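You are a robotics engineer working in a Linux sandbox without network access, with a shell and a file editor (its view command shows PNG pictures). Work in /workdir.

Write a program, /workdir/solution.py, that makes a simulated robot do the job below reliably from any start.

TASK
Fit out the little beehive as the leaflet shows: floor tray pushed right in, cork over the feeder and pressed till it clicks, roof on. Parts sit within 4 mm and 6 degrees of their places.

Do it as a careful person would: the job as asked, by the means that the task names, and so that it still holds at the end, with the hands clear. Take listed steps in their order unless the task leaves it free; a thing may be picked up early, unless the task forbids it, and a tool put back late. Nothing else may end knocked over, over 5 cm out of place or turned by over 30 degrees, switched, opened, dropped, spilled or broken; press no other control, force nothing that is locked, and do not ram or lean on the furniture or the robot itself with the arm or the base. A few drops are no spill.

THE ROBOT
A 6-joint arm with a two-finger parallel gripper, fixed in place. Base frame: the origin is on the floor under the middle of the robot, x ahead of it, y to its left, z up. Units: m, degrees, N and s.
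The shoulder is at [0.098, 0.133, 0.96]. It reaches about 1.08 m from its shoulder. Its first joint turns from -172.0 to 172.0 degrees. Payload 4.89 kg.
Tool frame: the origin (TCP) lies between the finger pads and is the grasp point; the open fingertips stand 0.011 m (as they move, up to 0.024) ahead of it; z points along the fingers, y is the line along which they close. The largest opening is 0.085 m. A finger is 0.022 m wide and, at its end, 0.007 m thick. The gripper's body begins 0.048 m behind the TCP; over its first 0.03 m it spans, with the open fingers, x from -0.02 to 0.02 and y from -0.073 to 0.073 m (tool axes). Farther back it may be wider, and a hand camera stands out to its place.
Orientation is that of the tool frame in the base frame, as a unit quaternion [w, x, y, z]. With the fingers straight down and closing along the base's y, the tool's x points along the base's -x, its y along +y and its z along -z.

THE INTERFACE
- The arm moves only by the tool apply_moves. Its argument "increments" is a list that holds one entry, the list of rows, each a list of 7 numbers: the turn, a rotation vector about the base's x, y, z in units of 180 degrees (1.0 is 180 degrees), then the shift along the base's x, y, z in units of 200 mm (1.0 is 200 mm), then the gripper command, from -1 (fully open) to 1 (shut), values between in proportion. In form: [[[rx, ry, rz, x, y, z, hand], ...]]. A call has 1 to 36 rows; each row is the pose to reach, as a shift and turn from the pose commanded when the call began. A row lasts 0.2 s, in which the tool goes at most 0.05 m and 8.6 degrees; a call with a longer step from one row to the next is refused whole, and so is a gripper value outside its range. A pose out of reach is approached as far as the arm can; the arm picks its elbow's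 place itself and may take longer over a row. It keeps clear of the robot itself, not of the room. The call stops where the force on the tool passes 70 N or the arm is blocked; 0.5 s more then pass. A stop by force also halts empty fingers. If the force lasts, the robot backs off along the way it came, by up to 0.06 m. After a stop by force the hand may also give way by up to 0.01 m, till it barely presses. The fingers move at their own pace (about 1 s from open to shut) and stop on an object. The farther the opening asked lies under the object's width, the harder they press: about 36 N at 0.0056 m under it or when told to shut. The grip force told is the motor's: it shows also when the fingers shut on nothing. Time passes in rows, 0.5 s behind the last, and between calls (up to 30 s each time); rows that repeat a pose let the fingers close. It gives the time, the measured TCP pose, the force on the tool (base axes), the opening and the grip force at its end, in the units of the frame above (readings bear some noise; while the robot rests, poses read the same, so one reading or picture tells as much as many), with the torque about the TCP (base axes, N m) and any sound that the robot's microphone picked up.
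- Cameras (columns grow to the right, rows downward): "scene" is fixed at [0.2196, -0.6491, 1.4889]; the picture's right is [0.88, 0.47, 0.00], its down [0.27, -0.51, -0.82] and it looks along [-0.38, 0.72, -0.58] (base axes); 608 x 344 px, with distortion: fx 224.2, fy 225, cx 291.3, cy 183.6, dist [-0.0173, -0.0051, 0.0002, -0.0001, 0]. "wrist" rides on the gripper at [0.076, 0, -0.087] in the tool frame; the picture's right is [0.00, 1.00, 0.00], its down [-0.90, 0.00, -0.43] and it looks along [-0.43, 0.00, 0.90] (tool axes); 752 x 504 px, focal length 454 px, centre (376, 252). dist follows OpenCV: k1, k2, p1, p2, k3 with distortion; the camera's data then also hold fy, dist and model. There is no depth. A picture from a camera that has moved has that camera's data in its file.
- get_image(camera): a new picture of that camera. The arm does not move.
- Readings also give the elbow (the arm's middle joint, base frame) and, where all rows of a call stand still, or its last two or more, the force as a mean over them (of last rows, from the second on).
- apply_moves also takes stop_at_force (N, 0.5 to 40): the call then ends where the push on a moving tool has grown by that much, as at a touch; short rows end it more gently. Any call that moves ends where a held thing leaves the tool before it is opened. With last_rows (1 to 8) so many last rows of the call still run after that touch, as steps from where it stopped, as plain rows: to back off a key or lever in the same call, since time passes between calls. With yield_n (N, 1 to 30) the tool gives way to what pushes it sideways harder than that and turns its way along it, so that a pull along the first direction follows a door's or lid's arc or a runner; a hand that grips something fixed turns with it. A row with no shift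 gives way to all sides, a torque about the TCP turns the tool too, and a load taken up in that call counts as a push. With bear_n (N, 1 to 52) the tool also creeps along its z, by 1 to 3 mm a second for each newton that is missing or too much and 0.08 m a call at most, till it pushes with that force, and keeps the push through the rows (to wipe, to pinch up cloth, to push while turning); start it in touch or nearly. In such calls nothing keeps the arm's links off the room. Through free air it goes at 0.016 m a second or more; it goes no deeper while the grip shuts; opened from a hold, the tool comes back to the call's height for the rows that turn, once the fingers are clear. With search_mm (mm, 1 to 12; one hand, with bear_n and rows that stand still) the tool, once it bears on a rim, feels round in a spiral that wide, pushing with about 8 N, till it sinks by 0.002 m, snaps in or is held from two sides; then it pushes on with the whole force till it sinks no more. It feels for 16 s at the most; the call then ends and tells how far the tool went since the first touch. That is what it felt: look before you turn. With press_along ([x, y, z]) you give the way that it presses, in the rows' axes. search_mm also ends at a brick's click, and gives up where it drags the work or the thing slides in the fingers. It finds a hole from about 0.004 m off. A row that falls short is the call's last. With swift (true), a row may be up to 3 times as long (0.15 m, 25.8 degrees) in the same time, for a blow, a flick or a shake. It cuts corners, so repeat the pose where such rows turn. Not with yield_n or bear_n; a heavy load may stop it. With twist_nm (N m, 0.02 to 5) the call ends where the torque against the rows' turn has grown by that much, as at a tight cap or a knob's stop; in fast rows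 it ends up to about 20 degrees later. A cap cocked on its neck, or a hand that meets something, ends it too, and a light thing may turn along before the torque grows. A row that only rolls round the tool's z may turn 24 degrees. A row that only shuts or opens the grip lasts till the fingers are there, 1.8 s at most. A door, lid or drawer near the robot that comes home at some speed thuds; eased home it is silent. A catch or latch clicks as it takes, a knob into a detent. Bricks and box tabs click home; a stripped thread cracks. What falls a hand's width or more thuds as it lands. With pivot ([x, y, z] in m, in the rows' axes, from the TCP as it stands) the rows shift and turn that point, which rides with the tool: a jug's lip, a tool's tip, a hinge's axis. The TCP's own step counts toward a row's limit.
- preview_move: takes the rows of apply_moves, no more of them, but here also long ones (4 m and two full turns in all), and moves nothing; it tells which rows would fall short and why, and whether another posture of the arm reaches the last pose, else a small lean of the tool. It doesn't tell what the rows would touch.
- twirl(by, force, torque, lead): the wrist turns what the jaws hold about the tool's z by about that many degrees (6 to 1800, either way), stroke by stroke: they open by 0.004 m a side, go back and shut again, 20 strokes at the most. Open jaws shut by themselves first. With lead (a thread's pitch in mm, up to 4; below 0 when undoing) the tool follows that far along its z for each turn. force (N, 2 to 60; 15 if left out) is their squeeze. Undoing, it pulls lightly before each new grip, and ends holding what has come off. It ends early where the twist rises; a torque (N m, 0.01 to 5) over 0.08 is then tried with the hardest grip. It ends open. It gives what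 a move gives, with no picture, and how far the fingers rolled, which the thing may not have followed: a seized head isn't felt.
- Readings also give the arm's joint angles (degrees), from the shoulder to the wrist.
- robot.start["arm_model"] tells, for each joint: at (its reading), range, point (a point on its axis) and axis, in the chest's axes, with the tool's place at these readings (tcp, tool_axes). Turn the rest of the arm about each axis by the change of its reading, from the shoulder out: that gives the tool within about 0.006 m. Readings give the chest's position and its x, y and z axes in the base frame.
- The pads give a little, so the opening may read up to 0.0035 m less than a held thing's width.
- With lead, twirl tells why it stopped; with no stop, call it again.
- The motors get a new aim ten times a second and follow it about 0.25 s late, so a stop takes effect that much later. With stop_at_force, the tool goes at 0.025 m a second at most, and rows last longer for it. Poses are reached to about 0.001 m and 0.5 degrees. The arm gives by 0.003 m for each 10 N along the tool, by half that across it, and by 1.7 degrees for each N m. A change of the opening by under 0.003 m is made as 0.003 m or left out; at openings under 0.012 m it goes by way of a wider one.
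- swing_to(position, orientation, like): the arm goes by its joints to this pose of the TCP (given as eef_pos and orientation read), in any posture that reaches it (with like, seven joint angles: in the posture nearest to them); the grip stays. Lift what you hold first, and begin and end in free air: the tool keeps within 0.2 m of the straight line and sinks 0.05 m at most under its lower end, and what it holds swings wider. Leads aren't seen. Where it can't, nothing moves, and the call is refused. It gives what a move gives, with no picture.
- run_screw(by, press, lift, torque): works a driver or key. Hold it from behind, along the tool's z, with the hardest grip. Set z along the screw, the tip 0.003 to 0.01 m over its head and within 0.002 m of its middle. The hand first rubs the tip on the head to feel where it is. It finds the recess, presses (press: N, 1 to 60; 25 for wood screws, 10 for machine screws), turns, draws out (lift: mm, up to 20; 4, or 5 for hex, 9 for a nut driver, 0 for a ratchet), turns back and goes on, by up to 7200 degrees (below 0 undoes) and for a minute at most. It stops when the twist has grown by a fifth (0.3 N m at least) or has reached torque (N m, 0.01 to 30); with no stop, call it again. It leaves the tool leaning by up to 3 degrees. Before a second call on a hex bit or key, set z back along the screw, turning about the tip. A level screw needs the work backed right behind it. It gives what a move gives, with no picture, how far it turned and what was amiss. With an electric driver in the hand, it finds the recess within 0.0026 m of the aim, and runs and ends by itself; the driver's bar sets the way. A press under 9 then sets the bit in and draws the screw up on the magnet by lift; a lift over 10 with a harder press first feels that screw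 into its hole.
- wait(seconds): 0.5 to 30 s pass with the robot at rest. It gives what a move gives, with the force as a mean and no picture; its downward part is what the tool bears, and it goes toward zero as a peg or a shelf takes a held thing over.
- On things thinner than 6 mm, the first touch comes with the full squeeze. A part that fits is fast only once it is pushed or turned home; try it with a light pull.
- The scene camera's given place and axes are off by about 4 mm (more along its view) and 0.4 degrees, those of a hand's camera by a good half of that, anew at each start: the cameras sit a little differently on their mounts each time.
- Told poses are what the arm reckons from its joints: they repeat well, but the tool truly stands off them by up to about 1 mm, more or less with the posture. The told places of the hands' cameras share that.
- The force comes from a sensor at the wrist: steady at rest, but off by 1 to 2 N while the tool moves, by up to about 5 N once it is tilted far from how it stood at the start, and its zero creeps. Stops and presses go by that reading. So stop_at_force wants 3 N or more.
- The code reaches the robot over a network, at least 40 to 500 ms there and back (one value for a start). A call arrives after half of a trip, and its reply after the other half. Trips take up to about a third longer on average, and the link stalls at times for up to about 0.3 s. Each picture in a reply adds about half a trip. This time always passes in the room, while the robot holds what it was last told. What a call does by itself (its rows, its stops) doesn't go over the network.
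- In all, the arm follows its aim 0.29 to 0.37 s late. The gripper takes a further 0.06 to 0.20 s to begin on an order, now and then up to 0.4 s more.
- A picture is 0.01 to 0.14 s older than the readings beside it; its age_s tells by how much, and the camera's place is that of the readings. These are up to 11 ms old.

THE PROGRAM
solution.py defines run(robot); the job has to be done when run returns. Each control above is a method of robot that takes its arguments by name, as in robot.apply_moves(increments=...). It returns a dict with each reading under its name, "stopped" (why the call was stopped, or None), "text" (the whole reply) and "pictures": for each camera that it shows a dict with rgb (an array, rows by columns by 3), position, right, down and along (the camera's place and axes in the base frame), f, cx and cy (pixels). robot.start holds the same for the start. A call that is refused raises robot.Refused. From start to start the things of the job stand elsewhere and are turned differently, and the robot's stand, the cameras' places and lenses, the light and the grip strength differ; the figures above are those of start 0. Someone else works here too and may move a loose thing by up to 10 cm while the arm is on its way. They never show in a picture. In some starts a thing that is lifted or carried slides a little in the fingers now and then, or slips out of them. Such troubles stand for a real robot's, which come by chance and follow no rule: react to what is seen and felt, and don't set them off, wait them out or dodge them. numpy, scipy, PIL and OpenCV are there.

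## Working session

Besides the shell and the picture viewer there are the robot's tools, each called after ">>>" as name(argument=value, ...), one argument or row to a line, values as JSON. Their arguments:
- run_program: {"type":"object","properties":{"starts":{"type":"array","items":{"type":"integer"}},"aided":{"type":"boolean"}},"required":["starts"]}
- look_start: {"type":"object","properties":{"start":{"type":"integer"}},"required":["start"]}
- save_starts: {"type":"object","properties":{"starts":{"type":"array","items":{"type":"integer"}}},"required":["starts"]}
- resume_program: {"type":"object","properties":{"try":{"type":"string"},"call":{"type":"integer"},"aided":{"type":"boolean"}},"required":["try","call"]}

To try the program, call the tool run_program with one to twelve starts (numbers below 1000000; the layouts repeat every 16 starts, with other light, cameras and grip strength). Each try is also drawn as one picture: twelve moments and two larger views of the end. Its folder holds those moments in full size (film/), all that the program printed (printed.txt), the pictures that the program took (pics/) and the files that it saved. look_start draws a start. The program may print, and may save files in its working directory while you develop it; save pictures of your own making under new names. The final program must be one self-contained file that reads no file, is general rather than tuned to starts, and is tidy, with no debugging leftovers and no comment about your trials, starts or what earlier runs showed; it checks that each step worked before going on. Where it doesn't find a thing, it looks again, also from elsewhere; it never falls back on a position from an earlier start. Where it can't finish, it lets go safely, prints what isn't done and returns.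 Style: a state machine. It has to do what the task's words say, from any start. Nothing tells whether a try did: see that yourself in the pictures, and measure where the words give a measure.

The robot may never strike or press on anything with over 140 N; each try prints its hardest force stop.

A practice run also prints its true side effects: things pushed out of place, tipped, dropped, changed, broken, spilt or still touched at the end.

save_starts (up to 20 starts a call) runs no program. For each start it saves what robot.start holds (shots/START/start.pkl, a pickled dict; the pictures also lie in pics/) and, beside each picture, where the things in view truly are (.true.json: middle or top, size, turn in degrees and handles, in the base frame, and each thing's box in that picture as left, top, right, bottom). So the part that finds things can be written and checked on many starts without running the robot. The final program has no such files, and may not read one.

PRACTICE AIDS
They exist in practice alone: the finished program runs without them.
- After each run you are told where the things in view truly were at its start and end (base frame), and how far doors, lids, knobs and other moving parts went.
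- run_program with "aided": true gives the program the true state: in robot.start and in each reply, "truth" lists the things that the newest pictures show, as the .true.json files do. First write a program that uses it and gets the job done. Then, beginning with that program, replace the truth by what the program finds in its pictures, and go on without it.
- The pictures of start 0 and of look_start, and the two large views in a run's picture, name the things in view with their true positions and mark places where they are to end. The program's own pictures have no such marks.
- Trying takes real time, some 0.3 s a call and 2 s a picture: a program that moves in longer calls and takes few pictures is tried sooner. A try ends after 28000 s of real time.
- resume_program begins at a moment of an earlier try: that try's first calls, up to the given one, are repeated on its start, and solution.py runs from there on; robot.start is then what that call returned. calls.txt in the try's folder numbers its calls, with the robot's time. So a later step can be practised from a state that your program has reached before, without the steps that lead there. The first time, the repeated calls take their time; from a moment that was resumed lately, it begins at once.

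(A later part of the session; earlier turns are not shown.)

```bash
cd /workdir; ls; ls dev; wc -l dev/p*.py; cat dev/build.sh; ls runs | tail -20
```

```text
__pycache__
dev
pics
runs
shots
solution.py
start0
tmp
base0.py
build.sh
dbg.py
dimfit.py
drop1.py
drop2.py
drops.py
e1.py
e2.py
e3.py
e4.py
ed.py
lay.py
ld.py
lg.sh
p1_geom.py
p2_parts.py
p3_view.py
p4_arm.py
p5_find.py
p6_things.py
p7_scene.py
p8_skills.py
p9_job.py
planefit.py
rp.py
show.py
state.py
tl.py
tools.py
u.py
   228 dev/p1_geom.py
   121 dev/p2_parts.py
   241 dev/p3_view.py
   177 dev/p4_arm.py
   156 dev/p5_find.py
   238 dev/p6_things.py
   260 dev/p7_scene.py
   411 dev/p8_skills.py
   424 dev/p9_job.py
    44 dev/planefit.py
  2300 total
#!/bin/bash
cd /workdir; cat dev/p[0-9]_*.py "$@" > solution.py; python3 -m py_compile solution.py && wc -l solution.py
025_start58
026_start58
027_start12
027_start15
027_start17
027_start18
027_start20
027_start3
027_start30
027_start45
027_start6
027_start7
027_start8
027_start9
028_start7
028_start8
028_start9
029_start7
029_start8
029_start9
```

```bash
cd /workdir; cat dev/p7_scene.py
```

```text
# ---------------------------------------------------------------- the table and what stands on it

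class TableMap:
    """The table's outline and the heights of whatever stands on it besides the things of the job."""

    CELL, CORNER, SIZE = 0.01, np.array([-0.3, -0.8]), (180, 220)
    LEVELS = (0.03, 0.06, 0.1, 0.16, 0.3)

    def __init__(self, views, hue, bodies):
        cells = np.stack(np.meshgrid(*map(np.arange, self.SIZE), indexing="ij"), -1) * self.CELL + self.CORNER
        clear = np.zeros((1 + len(self.LEVELS), *self.SIZE), bool)
        other, shown = np.zeros((2, *self.SIZE), bool)
        for view in views:
            green = cv2.medianBlur(np.uint8(likeness(view, "table", hue) > 0.4), 5) > 0
            hidden = covered(view, bodies)
            for i, level in enumerate((0,) + self.LEVELS):
                row, col, seen = view.pixels(np.insert(cells, 2, TABLE + level, axis=2))
                clear[i] |= seen & green[row, col]
                if i == 0:
                    other |= seen & ~hidden[row, col]
                    shown |= seen
        bare = cv2.morphologyEx(np.uint8(clear[0]), cv2.MORPH_OPEN, np.ones((5, 5), np.uint8))
        top, taken = np.zeros((2, *self.SIZE), np.uint8)
        cv2.fillConvexPoly(top, cv2.convexHull(cv2.findNonZero(bare)), 1)
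        for shape, T in bodies:
            cv2.fillConvexPoly(taken, cv2.convexHull(np.int32(self.cell(move(T, shape.corners)))[::-1].T.copy()), 1)
        self.inside = cv2.distanceTransform(top, cv2.DIST_L2, 5) * self.CELL
        strange = (self.inside > 0.025) & ~clear[0] & (other | ~shown) & ~cv2.dilate(taken, np.ones((3, 3), np.uint8)).astype(bool)
        strange = cv2.morphologyEx(np.uint8(strange), cv2.MORPH_OPEN, np.ones((3, 3), np.uint8)) > 0
        self.away = [cv2.distanceTransform(np.uint8(~strange | c), cv2.DIST_L2, 5) * self.CELL - self.CELL
                     for c in np.logical_or.accumulate(clear[:-1])]

    def cell(self, points):
        index = np.clip(np.round((points[..., :2] - self.CORNER) / self.CELL), 0, np.array(self.SIZE) - 1).astype(int)
        return index[..., 0], index[..., 1]

    def depth(self, points):
        """How far the points are from the unknown things."""
        at = self.cell(points)
        return np.min([np.maximum(away[at], points[..., 2] - TABLE - level) for away, level in zip(self.away, self.LEVELS)], 0)

    def margin(self, points):
        """How far the points lie within the table's edge."""
        return self.inside[self.cell(points)]


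class Scene:
    """Where the things are, and how much room they leave."""

    def __init__(self, kinematics):
        self.kinematics, self.things = kinematics, kit()
        self.hue = self.table = None
        racked = [(f"frame {i + 1}", x) for i, x in enumerate(RACK_SLOTS)] + [("excluder", RACK_SHEET)]
        for name, x in racked:
            self.things[name].holder, self.things[name].seat = self.things["rack"], at_mm(x, 0, 8)

    def contents(self, holder):
        return [thing for thing in self.things.values() if thing.holder is holder]

    def bodies(self, *but):
        return [thing.body for thing in self.things.values() if thing.pose is not None and thing not in but]

    def place(self, thing, T):
        """Notes a thing's pose; what sits in it goes along."""
        thing.pose, thing.lost = T, False
        for part in self.contents(thing):
            part.pose = T @ part.seat

    def cells(self, step, near=None, within=0.0):
        """Places on the table, all over it or near a point."""
        cells = np.array(list(itertools.product(np.arange(-0.2, 1.4, step), np.arange(-0.7, 1.3, step))))
        reach = np.linalg.norm(cells - self.kinematics.shoulder[:2], axis=1)
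        keep = (reach > 0.25) & (reach < 1.25)
        return cells[keep if near is None else keep & (np.linalg.norm(cells - near[:2], axis=1) < within)]

    def looks(self, thing):
        """The shape and the blot by which a thing is known; the rack is known by what stands in it."""
        if thing.name != "rack":
            return thing.shape, thing.blot
        parts = [[Solid(move(t.seat, s.corners) / MM, s.drawn) for s in t.shape.solids] for t in self.contents(thing)]
        bars = [solids[0] for t, solids in zip(self.contents(thing), parts) if t.shape is FRAME]
        return Shape("wood", sum(parts, RACK.solids), 7), Blot("wood", bars or outline_of(*RACK.solids), 10)

    def seek(self, thing, views, near=None, within=0.2):
        """The thing's pose as these pictures show it, or None."""
        (shape, blot), others = self.looks(thing), self.bodies(thing, *self.contents(thing))
        screens = [(s, at) for s, at in others if s.radius > 0.06]
        shades = [(v, np.where(covered(v, screens), np.nan, likeness(v, blot.colour, self.hue))) for v in views]
        cells = self.cells(1.2 * blot.blur, near, within)
        guesses = [g for rest in thing.rests for g in blot.guesses(shades, rest, cells)]
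        guesses = sorted(guesses, key=lambda g: -g[0])[:12]
        sigmas = (30, 30, 30, 15, 15, 15) if len(thing.rests) > 1 else (50, 50, 1, 0.5, 0.5, 30)
        best, found = 1.0, None
        for contrast, T in guesses:
            if contrast > 0.55 * guesses[0][0]:
                T = fit(views, shape, T, sigmas, others, (8, 6, 4, 3, 3, 2, 2, 1.5))
                merit = 1.5 * edge_match(views, shape, T, others)[0] + blot.contrast(shades, T[None], 4 * MM)[0]
                if merit > best and not any(s.depth(move(inv(at) @ T, shape.middle[None]))[0] < 0 for s, at in others):
                    best, found = merit, T
        return found

    def seek_anyhow(self, thing, views, near, guesses):
        """The thing's pose as these pictures show it, however it lies and on whatever; or None."""
        shape, others, random = thing.shape, self.bodies(thing, *self.contents(thing)), np.random.default_rng(len(views))
        clues, size = [Clues(v, shape, others, self.table, self.hue) for v in views], shape.radius
        skin, centre = shape.skin[0], shift(*thing.centre)

        def worth(poses, maps, count):
            gaps = self.gaps(skin[:count // 5] @ poses[:, :3, :3].transpose(0, 2, 1) + poses[:, None, :3, 3], others, strange=False)
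            support = sum(c.support(m, shape, poses, count) for c, m in zip(clues, maps)) / min(len(views), 4)
            return support - 2 * np.clip(-gaps / 0.01 - 0.3, 0, 1).mean(1) - np.clip(gaps.min(1) / 0.2 - 0.05, 0, 1)

        def fitted(T, keep):
            T = fit(views, shape, T, (6, 6, 6, 8, 8, 8), others, (10, 8, 6, 4, 3, 3, 2, 2, 1.5), centre)
            T, match, count = search(views, shape, T, (3, 3, 3, 3, 3, 3), others, centre, keep)
            afloat = self.gaps(move(T, np.vstack([skin, shape.points])), others, strange=False).min()
            return match * count / (count + 40) + worth(T[None], maps, 800)[0] / 2 - np.clip(afloat / 0.03 - 0.08, 0, 0.2), T, match, count, afloat

        cells = self.cells(size / 4, near, 0.25)
        cells = cells[self.table.margin(cells) > 0]
        spots = np.vstack([np.insert(cells, 2, TABLE + h, axis=1) for h in np.arange(0.01, 0.26, size / 4)])
        votes = sum(np.sqrt(np.maximum(c.read(c.blurred(size / 4).max(0)[None] + 0.2, spots, 0), 0)) for c in clues)
        starts, maps = [], [c.blurred(size / 10) for c in clues]
        for _ in range(8):
            spot = spots[votes.argmax()]
            votes[np.linalg.norm(spots - spot, axis=1) < 0.7 * size] = 0
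            poses = shift(*spot) @ jitters(random, 2500, size / 3, None) @ inv(centre)
            starts += list(poses[np.argsort(-worth(poses, maps, 100))[:10]])
        poses = np.array(starts)
        for keep, scale in zip(np.geomspace(80, 12, 14), np.geomspace(0.3, 0.025, 14)):
            tries = poses[:, None] @ centre @ jitters(random, 60, size * scale / 2, scale) @ inv(centre)
            maps = [c.blurred(size * scale / 3) for c in clues]
            scores = worth(tries.reshape(-1, 4, 4), maps, 250).reshape(len(poses), -1)
            poses = np.array(thing.distinct(tries[np.arange(len(poses)), scores.argmax(1)][np.argsort(-scores.max(1))])[:int(keep)])
        found = sorted((fitted(T, 0) for T in (*poses, *guesses) if T is not None), key=lambda f: -f[0])
        found += [fitted(T, 4) for T in thing.distinct(f[1] @ flip for f in found[:2] for flip in thing.flips)]
        found.sort(key=lambda f: -f[0])
        note("anyhow", thing, *found[0])
        return found[0][1] if found[0][0] > 0.5 else None

    def gaps(self, points, bodies, table=True, radii=0.0, strange=True):
        """How far the points, or spheres round them, are from these bodies, the unknown things and the table."""
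        flat, radii = points.reshape(-1, 3), np.broadcast_to(radii, points.shape[:-1]).ravel()
        gap = np.minimum(flat[:, 2] - TABLE + (not table), self.table.depth(flat) if strange else 1.0)
        for shape, T in bodies:
            near = np.flatnonzero(np.sum((flat - move(T, shape.middle)) ** 2, 1) < (shape.radius + np.minimum(gap, 0.2)) ** 2)
            local = move(inv(T), flat[near])
            depth = np.maximum(shape.low - local, local - shape.high).max(1)
            close = np.flatnonzero(depth < np.minimum(gap[near], radii[near] + 0.03))
            for part in np.array_split(close, 1 + len(close) // 3000):
                depth[part] = shape.depth(local[part])
            gap[near] = np.minimum(gap[near], depth)
        return (gap - radii).reshape(points.shape[:-1])

    def fallen(self, thing, T):
        """Where a thing comes to stand if it sinks straight down from the pose T."""
        falls = np.arange(0, 0.5, 0.004)
        gaps = self.gaps(move(T, thing.shape.cage) - falls[:, None, None] * Z, self.bodies(thing)).min(1)
        return shift(z=-falls[np.argmax(gaps < 0.001)]) @ T

    def free_cells(self, step, bodies, radius):
        """Points of the table within easy reach that have so much room round them, and their room."""
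        cells = self.cells(step, self.kinematics.shoulder, 0.85)
        points = np.c_[cells, np.full(len(cells), TABLE + 0.003)]
        room = np.minimum(self.gaps(points, bodies, table=False), self.table.margin(points) - 0.02)
        return points[room > radius], room[room > radius]

    def is_free(self, shape, T, bodies):
        """Whether a thing at T would stand well on the table and clear of these bodies."""
        foot = move(T, shape.cage) * (1, 1, 0) + (0, 0, TABLE + 0.003)
        return self.table.margin(foot).min() > 0.03 and self.gaps(np.vstack([foot, foot + 0.03 * Z]), bodies, table=False).min() > 0.015

    def clearances(self, poses, opening, bodies, load=None):
        """For each tool pose, the room of the fingers, the rest of the arm, and a load (points in the tool frame)."""
        hand, arm = hand_spheres(opening), self.kinematics.spheres(np.nan_to_num(self.kinematics.joints(poses)))
        carried = np.zeros((0, 3)) if load is None else load
        points = np.vstack([hand[:, :3], carried]) @ poses[:, :3, :3].transpose(0, 2, 1) + poses[:, None, :3, 3]
        radii = np.r_[arm[0, :, 3], hand[:, 3], np.zeros(len(carried))]
        gap = self.gaps(np.concatenate([arm[..., :3], points], 1), bodies, radii=radii)
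        parts = np.split(gap, np.cumsum([arm.shape[1], FINGER_SPHERES, len(hand) - FINGER_SPHERES]), axis=1)
        links, fingers, palm, rest = (part.min(1, initial=1.0) for part in parts)
        return np.stack([fingers, np.minimum(palm, links), rest], 1)

    def room(self, poses, opening, bodies, load=None):
        """The least of these clearances along a way; below zero if the arm can't follow it at ease."""
        poses = np.asarray(poses).reshape(-1, 4, 4)
        return self.clearances(poses, opening, bodies, load).min(0) if self.kinematics.reaches(poses) else np.full(3, -1.0)

    def drawn_in(self, poses, at_ease):
        """The poses, each drawn toward the robot as far as it takes to be within reach; as they are if that doesn't help."""
        drawn, out = np.array(poses), np.arange(len(poses))
        inward = (self.kinematics.shoulder - drawn[:, :3, 3]) * (1, 1, 0)
        inward /= np.linalg.norm(inward, axis=1, keepdims=True)
        for _ in range(30):
            out = out[np.isnan(self.kinematics.joints(drawn[out], at_ease)[:, 0])]
            drawn[out, :3, 3] += 0.01 * inward[out]
        drawn[out] = np.array(poses)[out]
        return drawn

    def raised(self, T, level):
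        """The pose raised to a level, as straight as the arm's reach allows."""
        return self.drawn_in(self.drawn_in([shift(z=max(level - T[2, 3], 0)) @ T], True), False)[0]

    def tracks(self, start, end, count):
        """Ways from start to end, without regard to their height: the arm's own arc, and ones that bend away from it."""
        ends, random = self.kinematics.joints([start, end]), np.random.default_rng(0)
        s = np.linspace(0, 1, 10 + int(max(np.abs(ends[1] - ends[0]) * (0.5, 0.45, 0.3, 0.2, 0.2, 0.12))))[:, None]
        even, tracks = ends[0] + s * (ends[1] - ends[0]), []
        for wide in np.linspace(0, 0.25, count):
            early = random.uniform(0, 0.6) * (wide > 0)
            turning = ends[0] + np.clip((s - early) / (0.4 if wide else 1), 0, 1) * (ends[1] - ends[0])
            track = self.kinematics.links(np.c_[even[:, 0], turning[:, 1:]])[-1]
            track[:, :3, 3] = self.kinematics.links(even)[-1][:, :3, 3]
            track[:, :2, 3] += 3 * s * (1 - s) * np.c_[1 - s, s] @ random.normal(size=(2, 2)) * wide
            tracks.append(track)
        return np.array(tracks)

    def route(self, start, end, opening, bodies, load, margin, count):
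        """A way of tool poses that keeps a margin from all things, or None; a load stays low and over the table."""
        if np.isnan(self.kinematics.joints([start, end])).any():
            return None
        ends = np.array([start, end])
        there = np.minimum(self.clearances(ends, opening, bodies, load), margin) - MM

        def free(poses, share):
            away = np.linalg.norm((poses[:, None] - ends)[..., :3, :] * (0.05, 0.05, 0.05, 1), axis=(2, 3))
            wanted = np.minimum((there + 0.3 * share * away[..., None]).min(1), share * margin)
            return (self.clearances(poses, opening, bodies, load) >= wanted).all(1)

        tracks = self.tracks(start, end, count)
        run = np.cumsum(np.linalg.norm(np.diff(tracks, axis=1, prepend=tracks[:, :1])[..., :2, :] * (0.05, 0.05, 0.05, 1), axis=(2, 3)), 1)
        poses = tracks.reshape(-1, 4, 4)
        poses[:, 2, 3] = min(ends[:, 2, 3])
        blocked = np.flatnonzero(~free(poses, 1))
        poses[blocked, 2, 3] += 0.32
        for step in (0.16, 0.08, 0.04, 0.02, 0.01)[:5 * bool(len(blocked))]:
            poses[blocked, 2, 3] -= step * free(shift(z=-step) @ poses[blocked], 1)
        needed = np.c_[np.full(count, start[2, 3]), tracks[..., 2, 3], np.full(count, end[2, 3])]
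        needed[:, 1:-1] = np.max([needed[:, 1:-1], np.c_[needed[:, 1], needed[:, 1:-2]], np.c_[needed[:, 2:-1], needed[:, -2]]], 0)
        spans = np.abs(run[..., None] - np.pad(run, ((0, 0), (1, 1)), "edge")[:, None])
        tracks[..., 2, 3] = (needed[:, None] - (0.3 if load is None else 2.5) * spans).max(2)
        tracks = self.drawn_in(tracks.reshape(-1, 4, 4), False).reshape(tracks.shape)
        ways = np.concatenate([np.tile(start, (count, 1, 1, 1)), tracks, np.tile(end, (count, 1, 1, 1))], 1)
        steps = np.linalg.norm(np.diff(ways, axis=1)[..., :3, :] * (0.07, 0.07, 0.07, 1), axis=(2, 3))
        for way in ways[np.argsort(np.sum(steps * (0.5 + self.hazard(ways[:, 1:], load)), 1))]:
            if self.kinematics.reaches(way, at_ease=False):
                way = np.array([T for a, b in zip(way, way[1:]) for T in straight(a, b)[1:]])
                if self.kinematics.reaches(way, at_ease=False) and free(way, 0.5).all():
                    return way
        return None

    def hazard(self, poses, load):
        """How bad it would be to lose the load at these tool poses: the worse, the higher and the nearer to the table's edge."""
        if load is None:
            return 0.0
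        height = np.maximum((poses[..., 2, :3] @ load.T).min(-1) + poses[..., 2, 3] - TABLE, 0)
        margin = self.table.margin((poses @ np.r_[load.mean(0), 1])[..., :3])
        return height / 0.1 + 6 * np.exp(-margin / (0.02 + 0.4 * height))
```

```bash
cd /workdir; cat dev/p6_things.py; grep -n "def edge_match" -A22 dev/p3_view.py; grep -n "def search" -A22 dev/p3_view.py; cat tmp/f7.py
```

```text
# ---------------------------------------------------------------- the things and the ways to hold them

UPRIGHT = np.eye(4)
FACE_DOWN, ON_BACK = resting(GATE, turn(X, 68)), resting(GATE, turn(X, -90))


class Grasp:
    """A way to hold a thing: where the closed fingertips stand (mm), the line of closing, and where the hand is."""

    def __init__(self, tip, closing, body, width, opening, cost=0.0):
        self.width, self.opening, self.cost = width * MM, opening * MM, cost
        self.loosened = min(max(width + 5.5, 15), opening) * MM
        z, y = -unit(body), unit(closing)
        self.pose = self.entry = pose(np.array(tip) * MM - z * tip_ahead(self.width), np.array([np.cross(y, z), y, z]).T)

    def askew(self, axis, degrees):
        """The same grasp, come to at an angle about this axis: the closing fingers turn the thing into line."""
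        grasp, tip = copy.copy(self), shift(*move(self.pose, (0, 0, tip_ahead(self.width) - 8 * MM)))
        grasp.entry, grasp.cost = tip @ turn(axis, degrees) @ inv(tip) @ self.pose, self.cost + abs(degrees) / 12
        return grasp

    def held_at(self, T):
        """The like grasp with the hand at the pose T of the thing's frame."""
        grasp = copy.copy(self)
        grasp.pose = grasp.entry = T
        return grasp

    def moved(self, T, cost=0.0):
        """The like grasp at another place of the thing."""
        grasp = copy.copy(self)
        grasp.pose, grasp.entry, grasp.cost = T @ self.pose, T @ self.entry, self.cost + cost
        return grasp

    def clears_table(self, T):
        """Whether the open hand is clear of the table when the thing has the pose T over it."""
        spheres = hand_spheres(self.opening)
        return (move(T @ self.pose, spheres[:, :3])[:, 2] > spheres[:, 3]).all()


class Lay:
    """A way to lay a thing on the table.

    How it comes to rest, the grasps to use, the poses in which it may be let go, and the lay to follow, if any.
    """

    def __init__(self, shape, rest, grasps, releases=None, then=None):
        centring = shift(*-move(rest, shape.middle)[:2])
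        self.rest, self.grasps, self.then = centring @ resting(shape, rest), grasps, then
        self.releases = [centring @ resting(shape, T) for T in releases or [rest]]


def propped(shape, rest, angles):
    """Poses on one edge, from which the shape falls into the pose rest."""
    corners = move(rest, shape.corners)
    edges = [(shift(*(out * (corners @ out).max())), np.cross(Z, out)) for out in (X, -X, Y, -Y)]
    return [edge @ turn(axis, angle) @ inv(edge) @ resting(shape, rest) for angle in angles for edge, axis in edges]


def from_above(x, y, z, closing, width, opening, leans=(0, 15, 30, 42, 52), cost=0.0, inset=0.0):
    """Grasps down to the height z, upright or leaning, with the camera on either side.

    Leaning fingers are set farther in by the inset, to keep their lower corners over the place.
    """
    side = np.cross(closing, Z)
    return [Grasp((x, y, z + 11 * np.sin(abs(a))) - side * inset * np.sin(a), s * np.array(closing),
                  Z * np.cos(a) + side * np.sin(a), width, opening, cost + abs(a))
            for a in np.radians(sorted({*leans, *(-a for a in leans)})) for s in (1, -1)]


def all_round(z, width, opening, step, leans):
    return [g for a in np.radians(np.arange(0, 180, step))
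            for g in from_above(0, 0, z, (np.cos(a), np.sin(a), 0), width, opening, leans, inset=9)]


def edge_grasps(ys, zs, width, opening, depth=14):
    """Grasps across x on the four edges of a slab that spans these ys and zs (mm)."""
    grasps, halves = [], np.array([ys[1] - ys[0], zs[1] - zs[0]]) / 2
    for quarter in range(4):
        along, out = np.roll(halves, quarter)
        T = at_mm(0, np.mean(ys), np.mean(zs)) @ turn(X, 90 * quarter)
        grasps += [g.moved(T) for y in np.array((-1, -0.5, 0, 0.5, 1)) * (along - 12)
                   for g in from_above(0, y, out - depth, X, width, opening, (0, 22, 45, 62), 0.5 + abs(y) / 80, 9)]
    return grasps


def frame_lug_grasps():
    """Grasps on the ends of a frame's top bar, from one of its faces."""
    grasps = [Grasp((11 * np.sin(abs(a)) - 7, 48.5 + 11 * np.cos(a) - 20 * min(np.sin(a), 0), 96), s * Z,
                    X * np.cos(a) + Y * np.sin(a), 8, 21, 1 + abs(a)) for a in np.radians((0, 20, 35, 50, -12)) for s in (1, -1)]
    grasps += [g.askew(Y, a) for g in grasps for a in (-20, 20)]
    upturned = shift(z=0.096) @ turn(X, 180) @ shift(z=-0.096)
    return [g.moved(A @ B) for g in grasps for A in (UPRIGHT, turn(Z, 180)) for B in (UPRIGHT, upturned)]


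def lug_grasps():
    """Grasps on the gate's lug, with the hand leaning from the gate's top toward its front."""
    return [Grasp((0, -16 + 2.5 * np.sin(a), 59), s * X, Z * np.cos(a) - Y * np.sin(a), 10, 30, abs(a - 0.7))
            for a in np.radians((22, 30, 36, 42, 48, 55)) for s in (1, -1)]


def sheet_grasps():
    """Grasps on the excluder's top, best a little off its middle so that both its upper corners are in sight."""
    grasps = [g for y in (-7, 7, -21, 21, -36, 36) for g in from_above(0, y, 95, X, 4, 20)]
    return [g.moved(UPRIGHT, abs(move(inv(g.pose), (0, 0, 0.095))[0] - 0.007) / 0.03) for g in grasps]


def with_skews(grasps, angles):
    """These grasps, and the same come to with the hand tipped toward one finger; a thick bar stays askew in them."""
    skews = [g.askew(g.pose[:3, 0], s * a) for a in angles for s in (1, -1) for g in grasps if g.cost < 1.4]
    return grasps + [g.held_at(g.entry) if g.width > 9 * MM else g for g in skews]


def side_grasps():
    """Grasps on the gate's two sides, from its back."""
    bodies = [Y * np.cos(a) + Z * np.sin(a) for a in np.radians(np.r_[-36:12:4, 12:81:8])]
    return [Grasp((0, -1.5, z) - 9 * body, s * X, body, 60, opening, 0.02 * abs(58 - z) + (80 - opening) / 20)
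            for body in bodies for s in (1, -1) for z in (58, 46, 66) for opening in (80, 70)]


def end_grasps():
    """Grasps on the gate's two ends: square to its plate, or level when it lies face down."""
    bodies = [Y * np.cos(a) + X * np.sin(a) for a in np.radians(np.arange(-70, 71, 10))]
    square = [Grasp((x, -1.5, 36) - 8 * body, s * Z, body, 72, 85, 1 + abs(x) / 40)
              for body in bodies for s in (1, -1) for x in (-16, -8, 0, 8, 16)]
    middle = move(FACE_DOWN, GATE.corners)[:, 1].min() / MM + 38
    level = [g for x in (0, -6, 6) for g in from_above(x, middle, 1.3, Y, 76, 85, (0, 15, 22, 28, 32, 36, 42), 1.5 + abs(x) / 30)]
    return square + [g.moved(inv(FACE_DOWN)) for g in level]


def skewed_grasps():
    """Grasps on the gate's sides, for when it lies face down and the hand can't come square to it."""
    return [g.askew(FACE_DOWN[2, :3], a) for g in side_grasps() if g.opening > 0.075 for a in (-24, -16, -8, 8, 16, 24)]


@functools.cache
def lays_of(shape):
    """The ways to lay a thing anew when it lies so that none of its grasps can be had, the most direct first."""
    if shape is GATE:
        plate = [g.moved(at_mm(0, -1.5, 0) @ turn(Z, 90)) for g in edge_grasps(both(30), (0, 72), 3, 18)]
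        lug = [g.moved(at_mm(0, 0, 63) @ turn(X, 90)) for g in from_above(0, 0, 6, X, 10, 26, inset=9)]
        anyhow = with_skews(lug + plate, (20,)) + side_grasps() + end_grasps()
        back = Lay(GATE, ON_BACK, side_grasps(), [shift(y=-6 * MM) @ turn(X, -a) for a in (32, 24, 17)])
        return [back, Lay(GATE, FACE_DOWN, side_grasps() + skewed_grasps() + end_grasps(), [turn(X, a) for a in (69, 77, 85)], back),
                Lay(GATE, ON_BACK, anyhow, propped(GATE, ON_BACK, (15, 35, 55))),
                Lay(GATE, FACE_DOWN, anyhow, propped(GATE, turn(X, 90), (35, 55)), back)]
    if shape is FRAME:
        anyhow = with_skews(edge_grasps(both(47), (0, 100), 17, 33), (14, 28)) + frame_lug_grasps()
        standing = Lay(FRAME, UPRIGHT, anyhow)
        return [standing, Lay(FRAME, turn(Y, 90), anyhow, [turn(Y, 90)] + propped(FRAME, turn(Y, 90), (35, 55)), standing)]
    if shape is FEEDER:
        across = edge_grasps(both(54.5), (0, 104), 55, 76, 24) + from_above(0, 0, 84, Y, 8, 32, inset=13)
        standing = Lay(FEEDER, UPRIGHT, across)
        return [standing, Lay(FEEDER, turn(X, 90), across, then=standing)]
    if shape is CORK:
        rim = [g.moved(shift(z=0.013) @ turn(g.pose[:3, 1], 90) @ shift(z=-0.013)) for g in all_round(5, 40, 62, 15, (0, 20))]
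        across = all_round(3, 40, 62, 15, (0, 20, 35, 48)) + rim + [g.moved(shift(z=0.019) @ turn(X, 180)) for g in all_round(1.5, 40, 62, 15, (0, 20, 35, 44))]
        standing = Lay(CORK, UPRIGHT, across, [turn(X, a) for a in (0, 20, 40, 55)])
        return [standing, Lay(CORK, turn(X, 90), across, then=standing)]
    if shape is BOARD:
        return [Lay(BOARD, UPRIGHT, all_round(7.5, 22, 44, 22.5, (0, 15, 30, 45)))]
    if shape is TRAY:
        return [Lay(TRAY, UPRIGHT, [g for y in (0, -25, 25) for g in from_above(-101.5, y, 5.5, X, 7, 26, cost=abs(y) / 30)])]
    if shape is ROOF:
        return [Lay(ROOF, UPRIGHT, [g for x in (0, -30, 30) for g in from_above(x, 0, 61, Y, 20, 42, cost=abs(x) / 20)])]
    return []


class Thing:
    """A thing of the job: what it looks like, how it may lie and be held, and where it is."""

    def __init__(self, name, shape, blot, grasps=(), rests=(UPRIGHT,), alike=1, play=(1, 6, 1)):
        self.name, self.shape, self.blot, self.grasps, self.rests = name, shape, blot, grasps, rests
        self.play = np.array([5, 0.6, 5, *play])
        self.turns = [turn(Z, 360 * i / alike) for i in range(alike)]
        self.centre = blot.middle if shape in (GATE, CORK, BOARD) else shape.middle
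        self.pose = self.holder = self.seat = None
        self.lost, self.haunts, self.lays = False, [], lays_of(shape)

    @property
    def body(self):
        return self.shape, self.pose

    @property
    def middle(self):
        return move(self.pose, self.shape.middle)

    def flips(self):
        """Quarter and half turns after which the thing takes up much the same room."""
        size = self.shape.high - self.shape.low
        turns = [R for R in Rotation.create_group("O").as_matrix() if np.allclose(np.abs(R @ size), size, rtol=0.25)]
        return self.distinct(shift(*self.centre) @ pose(R=R) @ shift(*-self.centre) for R in turns)

    def telltales(self):
        """Which edge points tell the flips apart, by standing out where one of them has nothing."""
        return np.max([self.shape.depth(move(flip, self.shape.points)) for flip in self.flips], 0) > 6 * MM

    def distinct(self, poses):
        """The poses, without those in which the thing would look the same as in an earlier one."""
        kept, marks = [], np.c_[self.centre + 0.035 * np.eye(3), np.ones(3)].T
        for T in poses:
            if not kept or np.abs((np.array(kept)[:, None] - T @ np.array(self.turns)) @ marks).max((2, 3)).min() > 0.012:
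                kept.append(T)
        return kept


def outline_of(*solids):
    return [Solid(np.vstack([s.corners for s in solids]) / MM)]


def kit():
    """The things of the job, in the order in which they are easiest to find."""
    gate_rests = [FACE_DOWN, ON_BACK, resting(GATE, turn(X, 90)), shift(z=6 * MM)]
    gate_rests += [resting(GATE, turn(X, 84) @ turn(Z, a)) for a in (-50, -28, 28, 50)]
    things = [
        Thing("hive", HIVE, Blot("yellow", [box(both(122), both(68), (FLOOR, RIM))], 18),
              [g for y in both(62) for g in from_above(0, y, 110, Y, 12, 40, (0, 15))]),
        Thing("roof", ROOF, Blot("red", outline_of(*ROOF.solids[:2]), 20),
              [g for x in (0, -20, 20) for g in from_above(x, 0, 61, Y, 20, 42, cost=abs(x) / 20)], alike=2),
        Thing("crown board", BOARD, Blot("wood", BOARD.solids[:1], 18),
              [g for closing, cost in ((X, 0), (Y, 0.6)) for g in from_above(0, 0, 7.5, closing, 22, 44, (0, 15, 30), cost)], play=(1, 6, 6)),
        Thing("floor tray", TRAY, Blot("white", outline_of(*TRAY.solids), 18),
              from_above(-101.5, 0, 5.5, X, 7, 26, (0, 15, 30)), play=(0.1, 6, 0.3)),
        Thing("feeder", FEEDER, Blot("green", outline_of(*FEEDER.solids), 14),
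              from_above(0, 0, 82, Y, 8, 32, (0, 15)), alike=2),
        Thing("rack", RACK, None),
        Thing("gate", GATE, Blot("blue", [box(both(30), (-3, 0), (0, 72))], 10), lug_grasps(), gate_rests),
        Thing("gate holder", STAND, Blot("cork", outline_of(*STAND.solids), 10), alike=2),
        Thing("cork", CORK, Blot("cork", [prism(circle(0, 0, 20, 12), 2, (7, 19))], 8),
              all_round(8.5, 40, 62, 15, (0, 15, 25, 32, 40)), alike=12),
        Thing("excluder", EXCLUDER, None, with_skews(sheet_grasps(), (14, 28)), alike=2)]
    bar_grasps = [g for z in (87, 90.5, 94) for y in (0, -24, 24)
                  for g in from_above(0, y, z, X, 18, 29, (0, 15, 30, 42), (z - 87) / 40 + abs(y) / 30)]
    things += [Thing(f"frame {i + 1}", FRAME, None, with_skews(bar_grasps, (14, 28)), alike=2) for i in range(4)]
    return {thing.name: thing for thing in things}
168:def edge_match(views, shape, T, others=(), among=None):
169-    """The share of the shape's visible edge points, or of some among them, that lie on a picture edge, and their number."""
170-    good = total = 0
171-    for view in views:
172-        k = view.visible(shape, T, others)
173-        k = k if among is None else k[among[k]]
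174-        if len(k):
175-            _, _, offset, trust = view.edge_hits(shape, T, k, 2.0)
176-            good += np.sum(trust * np.exp(-(offset / 1.1) ** 2))
177-            total += len(k)
178-    return good / max(total, 1), total
179-
180-
181-def search(views, shape, T, sigmas, others=(), pivot=np.eye(4), keep=5):
182-    """Fits from the pose T and from the likeliest poses round it; gives the best fit's pose, match and edge count."""
183-    count = 2500 if keep else 1
184-    draws = np.random.default_rng(0).normal(size=(count, 6)) * np.linspace(0.15, 1, count)[:, None] ** 0.5
185-    steps = np.tile(np.eye(4), (len(draws), 1, 1))
186-    steps[:, :3, 3], turns = np.split(draws * spread(sigmas), 2, axis=1)
187-    steps[:, :3, :3] = Rotation.from_rotvec(turns).as_matrix()
188-    poses, scores = T @ pivot @ steps @ inv(pivot), np.zeros(len(draws))
189-    for view in views:
190-        k = view.visible(shape, T, others)
181:def search(views, shape, T, sigmas, others=(), pivot=np.eye(4), keep=5):
182-    """Fits from the pose T and from the likeliest poses round it; gives the best fit's pose, match and edge count."""
183-    count = 2500 if keep else 1
184-    draws = np.random.default_rng(0).normal(size=(count, 6)) * np.linspace(0.15, 1, count)[:, None] ** 0.5
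185-    steps = np.tile(np.eye(4), (len(draws), 1, 1))
186-    steps[:, :3, 3], turns = np.split(draws * spread(sigmas), 2, axis=1)
187-    steps[:, :3, :3] = Rotation.from_rotvec(turns).as_matrix()
188-    poses, scores = T @ pivot @ steps @ inv(pivot), np.zeros(len(draws))
189-    for view in views:
190-        k = view.visible(shape, T, others)
191-        if len(k):
192-            k = k[::1 + len(k) // 200]
193-            normals = view.edge_hits(shape, T, k, 1)[1]
194-            row, col, seen = view.pixels(shape.points[k] @ poses[:, :3, :3].transpose(0, 2, 1) + poses[:, None, :3, 3])
195-            across = np.linalg.norm(np.sum(view.slopes[row, col] * normals[:, None], -1), axis=-1)
196-            scores += np.sum(np.sqrt(np.minimum(across, 12)) * seen, 1)
197-    starts, corners = [T], shape.cage[::1 + len(shape.cage) // 12]
198-    for start in poses[np.argsort(-scores)[:60]]:
199-        if len(starts) <= keep and all(np.abs(move(start, corners) - move(s, corners)).max() > 2.5 * MM for s in starts):
200-            starts.append(start)
201-    fits = [fit(views, shape, start, sigmas, others, (8, 5, 4, 3, 2, 2, 1.5, 1.5), pivot, T) for start in starts]
202-    found = [(F, *edge_match(views, shape, F, others)) for F in fits]
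203-    return max(found, key=lambda f: f[1] * f[2] ** 0.3 * (1.03 if f is found[0] else 1))
import sys; sys.argv=['x']
exec(open('/workdir/dev/show.py').read().split("if __name__")[0])
print({k:(int(t.telltales.sum()),len(t.telltales),len(t.flips)) for k,t in KIT.items() if t.grasps})
R=ld('/workdir/tmp/flips.pkl')
for run,n,name,out in R:
    views=[load(run,k) for k in range(n-6,n+1)]; others=[b for k,b in believed(views[-1]).items() if k!=name]
    for c in out: c['tm'],c['tn']=edge_match(views,KIT[name].shape,c['T'],others,KIT[name].telltales)
pickle.dump(R,open('/workdir/tmp/flips.pkl','wb'))
```

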